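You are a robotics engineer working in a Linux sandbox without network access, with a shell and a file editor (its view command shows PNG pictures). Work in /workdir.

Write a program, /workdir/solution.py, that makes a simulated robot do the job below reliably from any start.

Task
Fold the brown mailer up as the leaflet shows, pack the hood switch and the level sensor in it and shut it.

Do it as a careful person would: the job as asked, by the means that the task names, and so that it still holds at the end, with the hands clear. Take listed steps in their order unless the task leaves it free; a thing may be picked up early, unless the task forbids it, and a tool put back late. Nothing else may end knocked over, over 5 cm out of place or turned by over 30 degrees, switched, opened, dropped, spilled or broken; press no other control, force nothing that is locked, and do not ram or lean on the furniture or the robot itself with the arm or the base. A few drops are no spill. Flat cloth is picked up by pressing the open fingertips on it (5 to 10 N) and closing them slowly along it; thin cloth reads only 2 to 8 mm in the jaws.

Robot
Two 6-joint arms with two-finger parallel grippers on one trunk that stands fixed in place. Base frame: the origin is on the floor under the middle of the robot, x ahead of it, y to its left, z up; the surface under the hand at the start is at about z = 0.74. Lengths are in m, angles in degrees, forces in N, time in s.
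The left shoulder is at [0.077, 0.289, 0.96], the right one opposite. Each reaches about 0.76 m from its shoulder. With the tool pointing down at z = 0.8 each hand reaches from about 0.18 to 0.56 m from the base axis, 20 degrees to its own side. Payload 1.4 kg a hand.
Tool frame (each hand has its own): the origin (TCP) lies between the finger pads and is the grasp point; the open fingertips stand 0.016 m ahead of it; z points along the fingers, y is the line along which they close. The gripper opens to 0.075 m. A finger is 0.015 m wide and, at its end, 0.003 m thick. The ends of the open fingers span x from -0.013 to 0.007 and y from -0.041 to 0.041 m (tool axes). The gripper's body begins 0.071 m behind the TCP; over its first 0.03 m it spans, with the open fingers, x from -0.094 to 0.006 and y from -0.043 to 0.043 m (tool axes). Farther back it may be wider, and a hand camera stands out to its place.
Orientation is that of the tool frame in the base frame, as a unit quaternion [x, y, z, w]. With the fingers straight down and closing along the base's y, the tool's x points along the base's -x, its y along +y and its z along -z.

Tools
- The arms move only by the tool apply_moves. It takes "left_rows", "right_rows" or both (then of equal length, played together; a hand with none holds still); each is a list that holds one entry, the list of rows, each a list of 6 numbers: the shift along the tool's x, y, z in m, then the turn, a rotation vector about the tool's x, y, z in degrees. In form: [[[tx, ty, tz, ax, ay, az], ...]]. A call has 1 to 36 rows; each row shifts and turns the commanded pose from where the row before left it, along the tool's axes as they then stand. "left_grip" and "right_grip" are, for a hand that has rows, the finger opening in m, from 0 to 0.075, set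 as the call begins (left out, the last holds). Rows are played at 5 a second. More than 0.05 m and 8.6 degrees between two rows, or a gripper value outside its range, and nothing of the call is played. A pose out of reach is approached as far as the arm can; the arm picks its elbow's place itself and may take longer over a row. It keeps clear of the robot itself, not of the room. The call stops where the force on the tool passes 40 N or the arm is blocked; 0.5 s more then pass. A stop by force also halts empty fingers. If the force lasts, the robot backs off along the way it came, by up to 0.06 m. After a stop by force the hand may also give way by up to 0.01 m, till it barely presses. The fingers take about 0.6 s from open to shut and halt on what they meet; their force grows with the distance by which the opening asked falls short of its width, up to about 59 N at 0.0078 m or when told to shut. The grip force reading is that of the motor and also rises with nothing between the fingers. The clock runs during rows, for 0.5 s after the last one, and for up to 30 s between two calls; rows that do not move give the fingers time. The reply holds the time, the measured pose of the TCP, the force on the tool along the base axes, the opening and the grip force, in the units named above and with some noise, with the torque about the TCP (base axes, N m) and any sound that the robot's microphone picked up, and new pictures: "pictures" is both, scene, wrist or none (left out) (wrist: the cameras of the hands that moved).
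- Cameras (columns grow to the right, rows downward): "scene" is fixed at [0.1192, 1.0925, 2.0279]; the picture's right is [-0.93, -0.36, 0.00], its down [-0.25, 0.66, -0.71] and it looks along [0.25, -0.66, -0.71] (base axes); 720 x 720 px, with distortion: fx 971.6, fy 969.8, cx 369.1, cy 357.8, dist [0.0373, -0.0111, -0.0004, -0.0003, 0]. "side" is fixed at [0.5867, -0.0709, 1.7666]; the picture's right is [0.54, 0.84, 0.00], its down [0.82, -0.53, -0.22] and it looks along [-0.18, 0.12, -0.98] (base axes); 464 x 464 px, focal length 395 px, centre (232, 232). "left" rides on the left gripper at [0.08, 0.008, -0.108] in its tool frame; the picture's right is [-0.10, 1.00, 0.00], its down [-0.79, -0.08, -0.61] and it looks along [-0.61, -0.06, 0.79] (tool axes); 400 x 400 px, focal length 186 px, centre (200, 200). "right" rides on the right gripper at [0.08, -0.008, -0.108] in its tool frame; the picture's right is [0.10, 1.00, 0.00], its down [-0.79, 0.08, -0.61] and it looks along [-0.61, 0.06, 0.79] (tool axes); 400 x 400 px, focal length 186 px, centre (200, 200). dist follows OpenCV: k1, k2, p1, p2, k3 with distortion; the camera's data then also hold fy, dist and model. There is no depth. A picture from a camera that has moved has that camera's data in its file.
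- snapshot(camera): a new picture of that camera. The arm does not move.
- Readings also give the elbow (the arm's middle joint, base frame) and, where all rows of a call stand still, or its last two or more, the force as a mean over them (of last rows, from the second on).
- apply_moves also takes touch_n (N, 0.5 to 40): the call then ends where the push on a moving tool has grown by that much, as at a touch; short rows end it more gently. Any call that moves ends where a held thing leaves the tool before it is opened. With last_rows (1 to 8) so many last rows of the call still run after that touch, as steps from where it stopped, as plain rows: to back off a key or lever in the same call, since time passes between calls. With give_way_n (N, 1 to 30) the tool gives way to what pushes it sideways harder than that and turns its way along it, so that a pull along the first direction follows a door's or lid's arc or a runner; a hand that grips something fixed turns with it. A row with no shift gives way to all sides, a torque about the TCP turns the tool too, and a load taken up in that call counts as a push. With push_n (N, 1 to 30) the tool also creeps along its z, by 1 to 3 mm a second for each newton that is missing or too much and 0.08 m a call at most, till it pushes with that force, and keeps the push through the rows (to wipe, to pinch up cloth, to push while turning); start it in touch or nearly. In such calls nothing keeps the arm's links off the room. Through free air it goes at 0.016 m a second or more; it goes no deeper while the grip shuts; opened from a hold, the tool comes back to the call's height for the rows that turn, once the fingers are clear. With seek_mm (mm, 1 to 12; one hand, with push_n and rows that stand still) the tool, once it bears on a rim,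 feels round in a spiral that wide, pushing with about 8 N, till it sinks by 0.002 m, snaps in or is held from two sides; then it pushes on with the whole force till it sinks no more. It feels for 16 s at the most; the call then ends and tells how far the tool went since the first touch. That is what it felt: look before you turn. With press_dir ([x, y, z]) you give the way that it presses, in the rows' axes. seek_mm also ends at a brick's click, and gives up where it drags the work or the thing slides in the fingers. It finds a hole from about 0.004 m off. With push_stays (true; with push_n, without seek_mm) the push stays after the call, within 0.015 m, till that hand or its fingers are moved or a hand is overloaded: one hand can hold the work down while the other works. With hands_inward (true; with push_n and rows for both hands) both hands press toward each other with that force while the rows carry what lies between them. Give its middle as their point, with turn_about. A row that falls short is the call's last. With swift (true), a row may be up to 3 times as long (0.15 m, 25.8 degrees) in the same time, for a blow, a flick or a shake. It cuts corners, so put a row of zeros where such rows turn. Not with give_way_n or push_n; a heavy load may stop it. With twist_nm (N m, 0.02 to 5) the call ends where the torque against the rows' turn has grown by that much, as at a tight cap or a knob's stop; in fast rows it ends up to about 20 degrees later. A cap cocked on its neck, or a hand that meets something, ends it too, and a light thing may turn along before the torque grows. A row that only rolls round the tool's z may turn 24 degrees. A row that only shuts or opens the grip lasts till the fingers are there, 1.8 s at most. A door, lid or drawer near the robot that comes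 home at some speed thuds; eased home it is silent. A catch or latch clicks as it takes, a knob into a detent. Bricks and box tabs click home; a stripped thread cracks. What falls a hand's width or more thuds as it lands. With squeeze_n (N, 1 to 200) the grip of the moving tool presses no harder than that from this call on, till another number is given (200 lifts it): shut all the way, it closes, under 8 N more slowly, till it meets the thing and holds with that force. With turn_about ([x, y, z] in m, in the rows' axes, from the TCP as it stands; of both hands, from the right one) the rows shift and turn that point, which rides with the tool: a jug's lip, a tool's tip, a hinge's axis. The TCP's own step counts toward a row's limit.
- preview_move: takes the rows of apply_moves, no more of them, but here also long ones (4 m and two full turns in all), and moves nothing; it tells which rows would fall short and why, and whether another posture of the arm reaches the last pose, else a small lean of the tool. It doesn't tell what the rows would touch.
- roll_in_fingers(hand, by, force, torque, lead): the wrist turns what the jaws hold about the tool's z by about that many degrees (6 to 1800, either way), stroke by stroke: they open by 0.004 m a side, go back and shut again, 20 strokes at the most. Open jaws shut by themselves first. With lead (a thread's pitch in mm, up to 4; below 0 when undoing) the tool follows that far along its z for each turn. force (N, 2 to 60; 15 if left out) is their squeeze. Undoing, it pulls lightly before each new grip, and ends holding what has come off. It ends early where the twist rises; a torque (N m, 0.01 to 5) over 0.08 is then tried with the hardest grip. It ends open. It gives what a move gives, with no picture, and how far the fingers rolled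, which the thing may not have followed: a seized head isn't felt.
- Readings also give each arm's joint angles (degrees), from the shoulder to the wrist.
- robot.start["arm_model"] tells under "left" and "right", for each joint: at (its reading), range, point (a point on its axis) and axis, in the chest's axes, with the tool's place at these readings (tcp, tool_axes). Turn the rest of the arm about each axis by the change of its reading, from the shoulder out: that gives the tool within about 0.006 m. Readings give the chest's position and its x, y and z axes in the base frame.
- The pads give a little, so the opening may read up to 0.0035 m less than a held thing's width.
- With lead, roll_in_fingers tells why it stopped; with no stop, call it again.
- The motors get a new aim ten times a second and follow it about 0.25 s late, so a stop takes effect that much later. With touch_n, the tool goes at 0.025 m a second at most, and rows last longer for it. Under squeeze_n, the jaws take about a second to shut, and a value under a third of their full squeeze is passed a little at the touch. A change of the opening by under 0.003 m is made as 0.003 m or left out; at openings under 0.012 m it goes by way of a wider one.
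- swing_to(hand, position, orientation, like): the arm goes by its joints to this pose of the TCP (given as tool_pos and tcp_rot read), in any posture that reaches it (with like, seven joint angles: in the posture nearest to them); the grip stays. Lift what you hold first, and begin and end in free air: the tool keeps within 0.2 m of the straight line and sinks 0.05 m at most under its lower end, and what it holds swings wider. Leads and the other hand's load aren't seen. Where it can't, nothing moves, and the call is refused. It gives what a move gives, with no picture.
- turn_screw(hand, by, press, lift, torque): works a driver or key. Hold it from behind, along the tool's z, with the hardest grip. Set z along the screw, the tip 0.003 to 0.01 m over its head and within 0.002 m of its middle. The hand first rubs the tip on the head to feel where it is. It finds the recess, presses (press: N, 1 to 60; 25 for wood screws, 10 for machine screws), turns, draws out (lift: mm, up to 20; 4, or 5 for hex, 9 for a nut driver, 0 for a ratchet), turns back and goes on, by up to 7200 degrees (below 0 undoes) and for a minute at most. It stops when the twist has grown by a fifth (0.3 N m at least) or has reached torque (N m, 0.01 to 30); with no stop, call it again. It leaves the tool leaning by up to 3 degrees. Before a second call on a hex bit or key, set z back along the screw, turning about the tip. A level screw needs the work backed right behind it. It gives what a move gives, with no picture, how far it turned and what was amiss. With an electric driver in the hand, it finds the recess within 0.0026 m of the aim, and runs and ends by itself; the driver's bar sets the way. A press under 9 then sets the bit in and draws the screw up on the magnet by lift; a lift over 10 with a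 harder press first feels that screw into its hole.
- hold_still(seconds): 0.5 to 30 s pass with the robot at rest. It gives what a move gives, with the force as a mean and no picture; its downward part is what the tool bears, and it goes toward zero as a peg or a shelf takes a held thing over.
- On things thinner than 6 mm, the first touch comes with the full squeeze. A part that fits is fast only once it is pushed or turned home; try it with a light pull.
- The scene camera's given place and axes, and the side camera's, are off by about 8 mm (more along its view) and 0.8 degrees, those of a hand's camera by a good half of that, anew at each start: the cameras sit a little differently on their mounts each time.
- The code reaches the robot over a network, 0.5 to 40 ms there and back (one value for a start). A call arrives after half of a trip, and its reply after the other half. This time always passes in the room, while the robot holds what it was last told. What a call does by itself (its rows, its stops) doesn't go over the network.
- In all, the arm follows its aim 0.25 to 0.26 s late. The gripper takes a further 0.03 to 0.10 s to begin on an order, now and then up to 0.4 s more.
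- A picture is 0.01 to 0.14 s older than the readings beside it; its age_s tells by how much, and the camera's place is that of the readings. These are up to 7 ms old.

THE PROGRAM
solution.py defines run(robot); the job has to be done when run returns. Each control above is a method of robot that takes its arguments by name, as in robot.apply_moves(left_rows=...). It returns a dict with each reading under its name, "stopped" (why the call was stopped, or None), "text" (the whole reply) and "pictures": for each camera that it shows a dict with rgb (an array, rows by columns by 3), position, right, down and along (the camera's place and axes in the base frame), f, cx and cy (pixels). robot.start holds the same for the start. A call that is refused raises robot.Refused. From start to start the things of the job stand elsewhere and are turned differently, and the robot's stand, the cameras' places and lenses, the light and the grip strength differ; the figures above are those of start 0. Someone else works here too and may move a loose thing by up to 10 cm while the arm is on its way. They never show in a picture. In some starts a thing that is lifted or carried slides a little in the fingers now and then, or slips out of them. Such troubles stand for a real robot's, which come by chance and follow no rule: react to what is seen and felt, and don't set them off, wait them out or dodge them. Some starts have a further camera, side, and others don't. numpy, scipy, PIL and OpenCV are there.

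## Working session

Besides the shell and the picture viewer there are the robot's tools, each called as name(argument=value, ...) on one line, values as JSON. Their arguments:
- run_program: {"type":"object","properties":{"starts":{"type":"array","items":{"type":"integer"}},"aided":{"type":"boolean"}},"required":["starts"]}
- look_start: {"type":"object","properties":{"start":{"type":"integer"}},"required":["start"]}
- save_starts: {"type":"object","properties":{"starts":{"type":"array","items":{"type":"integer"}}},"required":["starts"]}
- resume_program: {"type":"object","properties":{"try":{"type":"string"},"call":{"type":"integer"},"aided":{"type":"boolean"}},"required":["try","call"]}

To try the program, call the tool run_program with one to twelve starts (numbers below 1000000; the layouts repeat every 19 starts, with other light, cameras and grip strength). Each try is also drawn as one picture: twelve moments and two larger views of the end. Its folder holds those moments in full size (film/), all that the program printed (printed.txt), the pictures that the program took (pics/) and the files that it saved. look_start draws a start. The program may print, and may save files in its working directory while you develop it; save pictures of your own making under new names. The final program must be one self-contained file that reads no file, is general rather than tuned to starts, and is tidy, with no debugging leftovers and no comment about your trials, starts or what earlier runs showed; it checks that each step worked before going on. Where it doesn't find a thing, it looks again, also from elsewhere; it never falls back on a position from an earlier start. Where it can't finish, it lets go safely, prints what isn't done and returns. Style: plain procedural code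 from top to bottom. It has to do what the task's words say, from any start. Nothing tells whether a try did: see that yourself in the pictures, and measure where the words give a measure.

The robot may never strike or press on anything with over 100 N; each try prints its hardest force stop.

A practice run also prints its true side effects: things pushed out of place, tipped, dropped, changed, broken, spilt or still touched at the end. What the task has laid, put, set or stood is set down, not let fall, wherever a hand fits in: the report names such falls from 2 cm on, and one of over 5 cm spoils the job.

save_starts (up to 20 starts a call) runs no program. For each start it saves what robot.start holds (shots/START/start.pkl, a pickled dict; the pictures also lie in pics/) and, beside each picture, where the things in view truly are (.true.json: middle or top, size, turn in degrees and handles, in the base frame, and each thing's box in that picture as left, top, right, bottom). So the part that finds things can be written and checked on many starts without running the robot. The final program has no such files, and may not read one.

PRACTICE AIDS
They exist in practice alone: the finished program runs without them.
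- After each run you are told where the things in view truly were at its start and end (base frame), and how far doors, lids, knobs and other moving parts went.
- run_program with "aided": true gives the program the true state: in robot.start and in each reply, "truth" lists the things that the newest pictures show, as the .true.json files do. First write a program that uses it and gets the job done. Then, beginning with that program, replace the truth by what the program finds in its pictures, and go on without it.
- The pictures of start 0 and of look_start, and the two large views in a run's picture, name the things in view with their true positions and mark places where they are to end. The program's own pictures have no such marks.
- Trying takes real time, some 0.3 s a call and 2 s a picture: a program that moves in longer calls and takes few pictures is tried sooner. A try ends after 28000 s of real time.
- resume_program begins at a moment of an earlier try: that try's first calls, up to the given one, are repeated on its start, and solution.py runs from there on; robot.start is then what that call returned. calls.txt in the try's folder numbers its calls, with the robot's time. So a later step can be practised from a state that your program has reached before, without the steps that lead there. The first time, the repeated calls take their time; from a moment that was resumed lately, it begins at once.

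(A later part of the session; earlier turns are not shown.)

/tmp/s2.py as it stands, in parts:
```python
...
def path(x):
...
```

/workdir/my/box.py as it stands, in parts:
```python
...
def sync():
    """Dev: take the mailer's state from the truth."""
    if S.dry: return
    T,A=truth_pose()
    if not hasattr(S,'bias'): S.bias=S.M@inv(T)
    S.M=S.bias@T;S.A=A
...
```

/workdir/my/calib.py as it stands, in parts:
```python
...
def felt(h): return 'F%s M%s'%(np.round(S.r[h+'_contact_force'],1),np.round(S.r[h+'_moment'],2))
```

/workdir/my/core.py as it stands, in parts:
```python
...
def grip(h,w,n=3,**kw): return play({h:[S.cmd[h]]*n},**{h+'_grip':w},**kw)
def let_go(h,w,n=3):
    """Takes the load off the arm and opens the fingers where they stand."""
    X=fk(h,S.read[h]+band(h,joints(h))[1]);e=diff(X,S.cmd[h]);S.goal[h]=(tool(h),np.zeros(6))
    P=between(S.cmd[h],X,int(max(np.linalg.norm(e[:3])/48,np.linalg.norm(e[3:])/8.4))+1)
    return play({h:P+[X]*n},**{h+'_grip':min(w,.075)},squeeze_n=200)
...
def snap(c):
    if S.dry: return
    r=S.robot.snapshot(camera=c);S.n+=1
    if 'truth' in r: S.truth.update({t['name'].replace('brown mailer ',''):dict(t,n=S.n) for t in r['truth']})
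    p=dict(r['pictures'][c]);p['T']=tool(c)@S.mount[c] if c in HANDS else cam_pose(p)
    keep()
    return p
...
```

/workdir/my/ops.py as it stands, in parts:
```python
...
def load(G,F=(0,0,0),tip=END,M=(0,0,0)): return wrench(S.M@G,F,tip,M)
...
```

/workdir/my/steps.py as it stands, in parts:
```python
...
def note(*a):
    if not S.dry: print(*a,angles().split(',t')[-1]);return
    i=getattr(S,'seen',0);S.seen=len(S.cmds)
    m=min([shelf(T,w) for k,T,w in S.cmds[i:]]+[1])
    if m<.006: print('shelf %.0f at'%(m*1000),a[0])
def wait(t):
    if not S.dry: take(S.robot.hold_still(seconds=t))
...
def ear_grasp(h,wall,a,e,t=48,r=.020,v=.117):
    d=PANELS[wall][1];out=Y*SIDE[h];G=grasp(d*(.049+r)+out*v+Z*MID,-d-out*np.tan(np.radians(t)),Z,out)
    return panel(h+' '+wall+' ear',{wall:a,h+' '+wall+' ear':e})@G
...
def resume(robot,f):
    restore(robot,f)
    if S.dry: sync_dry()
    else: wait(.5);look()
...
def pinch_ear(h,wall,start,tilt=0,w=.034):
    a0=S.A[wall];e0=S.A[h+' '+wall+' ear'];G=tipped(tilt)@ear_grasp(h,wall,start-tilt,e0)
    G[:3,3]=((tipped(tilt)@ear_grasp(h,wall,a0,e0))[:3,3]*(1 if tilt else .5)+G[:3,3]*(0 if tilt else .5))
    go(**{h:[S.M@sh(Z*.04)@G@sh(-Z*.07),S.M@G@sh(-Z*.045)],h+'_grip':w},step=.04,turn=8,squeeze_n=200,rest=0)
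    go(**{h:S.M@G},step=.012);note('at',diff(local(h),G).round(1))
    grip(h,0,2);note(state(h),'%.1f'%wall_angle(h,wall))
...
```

resume_program(try="runs/046_start13", call=105, aided=true)

```text
start 13: the program ran to its end; ended at 261 s after 13 calls; force stops 0; side effects: none; picture: runs/047_start13/film.png
truly, at the start (base frame, m): brown mailer middle [0.34, -0.037, 0.741], turned -93.0 degrees; hood switch middle [0.396, 0.359, 0.748], turned -58.0 degrees; brown mailer inside top [0.344, -0.037, 0.743], turned -93.0 degrees; level sensor middle [0.442, -0.24, 0.748], turned -94.0 degrees; brown mailer right wall top middle [0.332, -0.184, 0.741], turned to -0.0 degrees (shut 90.0, open 0.0); brown mailer right outer wall middle [0.334, -0.153, 0.741], turned to -0.0 degrees (shut 90.0, open 0.0); brown mailer right inner wall middle [0.331, -0.214, 0.741], turned to -0.0 degrees (shut 90.0, open 0.0); brown mailer right back ear middle [0.409, -0.147, 0.741], turned to 0.0 degrees (shut 90.0, open 0.0); brown mailer right front ear middle [0.259, -0.139, 0.741], turned to -0.0 degrees (shut 90.0, open 0.0); brown mailer right lid wing middle [0.486, -0.142, 0.741], turned to 0.0 degrees (shut 90.0, open 0.0); brown mailer back wall middle [0.417, -0.041, 0.741], turned to -0.0 degrees (shut 90.0, open 0.0); brown mailer left front ear middle [0.271, 0.073, 0.741], turned to -0.0 degrees (shut 90.0, open 0.0); brown mailer front wall middle [0.264, -0.033, 0.741], turned to 0.0 degrees (shut 90.0, open 0.0); brown mailer left outer wall middle [0.346, 0.079, 0.741], turned to -0.0 degrees (shut 90.0, open 0.0); brown mailer left wall top middle [0.348, 0.11, 0.741], turned to -0.0 degrees (shut 90.0, open 0.0); brown mailer left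 inner wall middle [0.349, 0.139, 0.741], turned to -0.0 degrees (shut 90.0, open 0.0)
truly, at the end (base frame, m): brown mailer middle [0.413, -0.008, 0.741], turned -81.0 degrees; hood switch middle [0.396, 0.359, 0.748], turned -58.0 degrees; brown mailer inside top [0.417, -0.008, 0.743], turned -81.0 degrees; level sensor middle [0.362, -0.448, 0.748], turned -95.0 degrees; brown mailer left front ear middle [0.339, 0.087, 0.766], turned to -9.2 degrees (shut 90.0, open 0.0); brown mailer left lid wing middle [0.491, 0.1, 0.834], turned to -27.9 degrees (shut 90.0, open 0.0); brown mailer left outer wall middle [0.395, 0.106, 0.742], turned to 0.6 degrees (shut 90.0, open 0.0); brown mailer left wall top middle [0.39, 0.137, 0.742], turned to 0.0 degrees (shut 90.0, open 0.0); brown mailer front wall middle [0.358, -0.017, 0.768], turned to 76.6 degrees (shut 90.0, open 0.0); brown mailer left inner wall middle [0.385, 0.166, 0.743], turned to 1.1 degrees (shut 90.0, open 0.0); brown mailer left back ear middle [0.455, 0.106, 0.766], turned to -2.5 degrees (shut 90.0, open 0.0); brown mailer lid middle [0.497, 0.005, 0.837], turned to -0.3 degrees (shut 90.0, open 0.0); brown mailer tuck flap middle [0.522, 0.009, 0.904], turned to -0.0 degrees (shut 90.0, open 0.0); brown mailer back wall middle [0.471, 0.001, 0.767], turned to 69.3 degrees (shut 90.0, open 0.0); brown mailer right front ear middle [0.375, -0.122, 0.767], turned to -1.4 degrees (shut 90.0, open 0.0); brown mailer right lid wing middle [0.512, -0.091, 0.837], turned to -0.0 degrees (shut 90.0, open 0.0)
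truly, parts that move: brown mailer right wall top turns from 90 (shut) to 0 (open) degrees: -0 at the start, -0.2 to 0.8 on the way, -0.2 at the end; brown mailer right outer wall turns from 90 (shut) to 0 (open) degrees: -0 at the start, -0 to 0.7 on the way, 0.6 at the end; brown mailer right inner wall turns from 90 (shut) to 0 (open) degrees: -0 at the start, -0.6 to -0 on the way, -0.6 at the end; brown mailer right back ear turns from 90 (shut) to 0 (open) degrees: 0 at the start, -14.8 to 0 on the way, -12 at the end; brown mailer right front ear turns from 90 (shut) to 0 (open) degrees: -0 at the start, -2 to 2.1 on the way, -1.4 at the end; brown mailer right lid wing turns from 90 (shut) to 0 (open) degrees: 0 at the start, 0 to 0 on the way, -0 at the end; brown mailer back wall turns from 90 (shut) to 0 (open) degrees: -0 at the start, -0 to 148 on the way, 69.3 at the end; brown mailer left front ear turns from 90 (shut) to 0 (open) degrees: -0 at the start, -52.5 to 1.5 on the way, -9.2 at the end
#107 M[413, -8, 741],-81.0,t0 F=77? B=69? lfe=-9 rfe=-1 lbe=-2 rbe=-12 lo=1 li=1 ro=1 ri=-1 lw=-28
1 {'back wall': 69.3, 'left front ear': -9.2, 'front wall': 76.6, 'left lid wing': -27.9}
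5 {'back wall': 69.3, 'left front ear': -9.2, 'front wall': 76.6, 'left lid wing': -27.9}
10 {'back wall': 69.3, 'left front ear': -9.2, 'front wall': 76.6, 'left lid wing': -27.9}
20 {'back wall': 69.3, 'left front ear': -9.2, 'front wall': 76.6, 'left lid wing': -27.9}
30 {'back wall': 69.3, 'left front ear': -9.2, 'front wall': 76.6, 'left lid wing': -27.9}
```

```bash
cd /workdir; cat > solution.py <<'E'
import sys; sys.path.insert(0,'/workdir/my')
from steps import *
def run(robot):
    resume(robot,'046_start13/st/105.pkl');h='left';wall='back'
    S.A['back']=69
    pinch_ear(h,wall,69);T=lambda a: ear_grasp(h,wall,a,0);hinge=X*.049+Y*.085
    for top,hold_ in((88,.5),(100,.5),(115,.5),(115,6),(55,.5),(100,.5)):
        m=(top-72)*.007;go(**{h:[load(T(a),-Z*4*f,tf(inv(T(a)),hinge),-Y*m*f) for a,f in zip(np.linspace(72,top,5),np.linspace(0,1,5))]});wait(hold_);snap(h);note('top',top,felt(h))
        go(**{h:load(T((top+80)/2))},rest=0);let_go(h,.05,2);go(**{h:S.M@T(76)});wait(.5);snap(h);note('rest');sync() if not S.dry else 0
        go(**{h:S.M@T(S.A['back'])});grip(h,0,2)
    let_go(h,.04)
if __name__=='__main__': dry(run)
E
python solution.py
```

```text
left margins [138.  51.  36.  18.  33.  41.] shelf 108
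```

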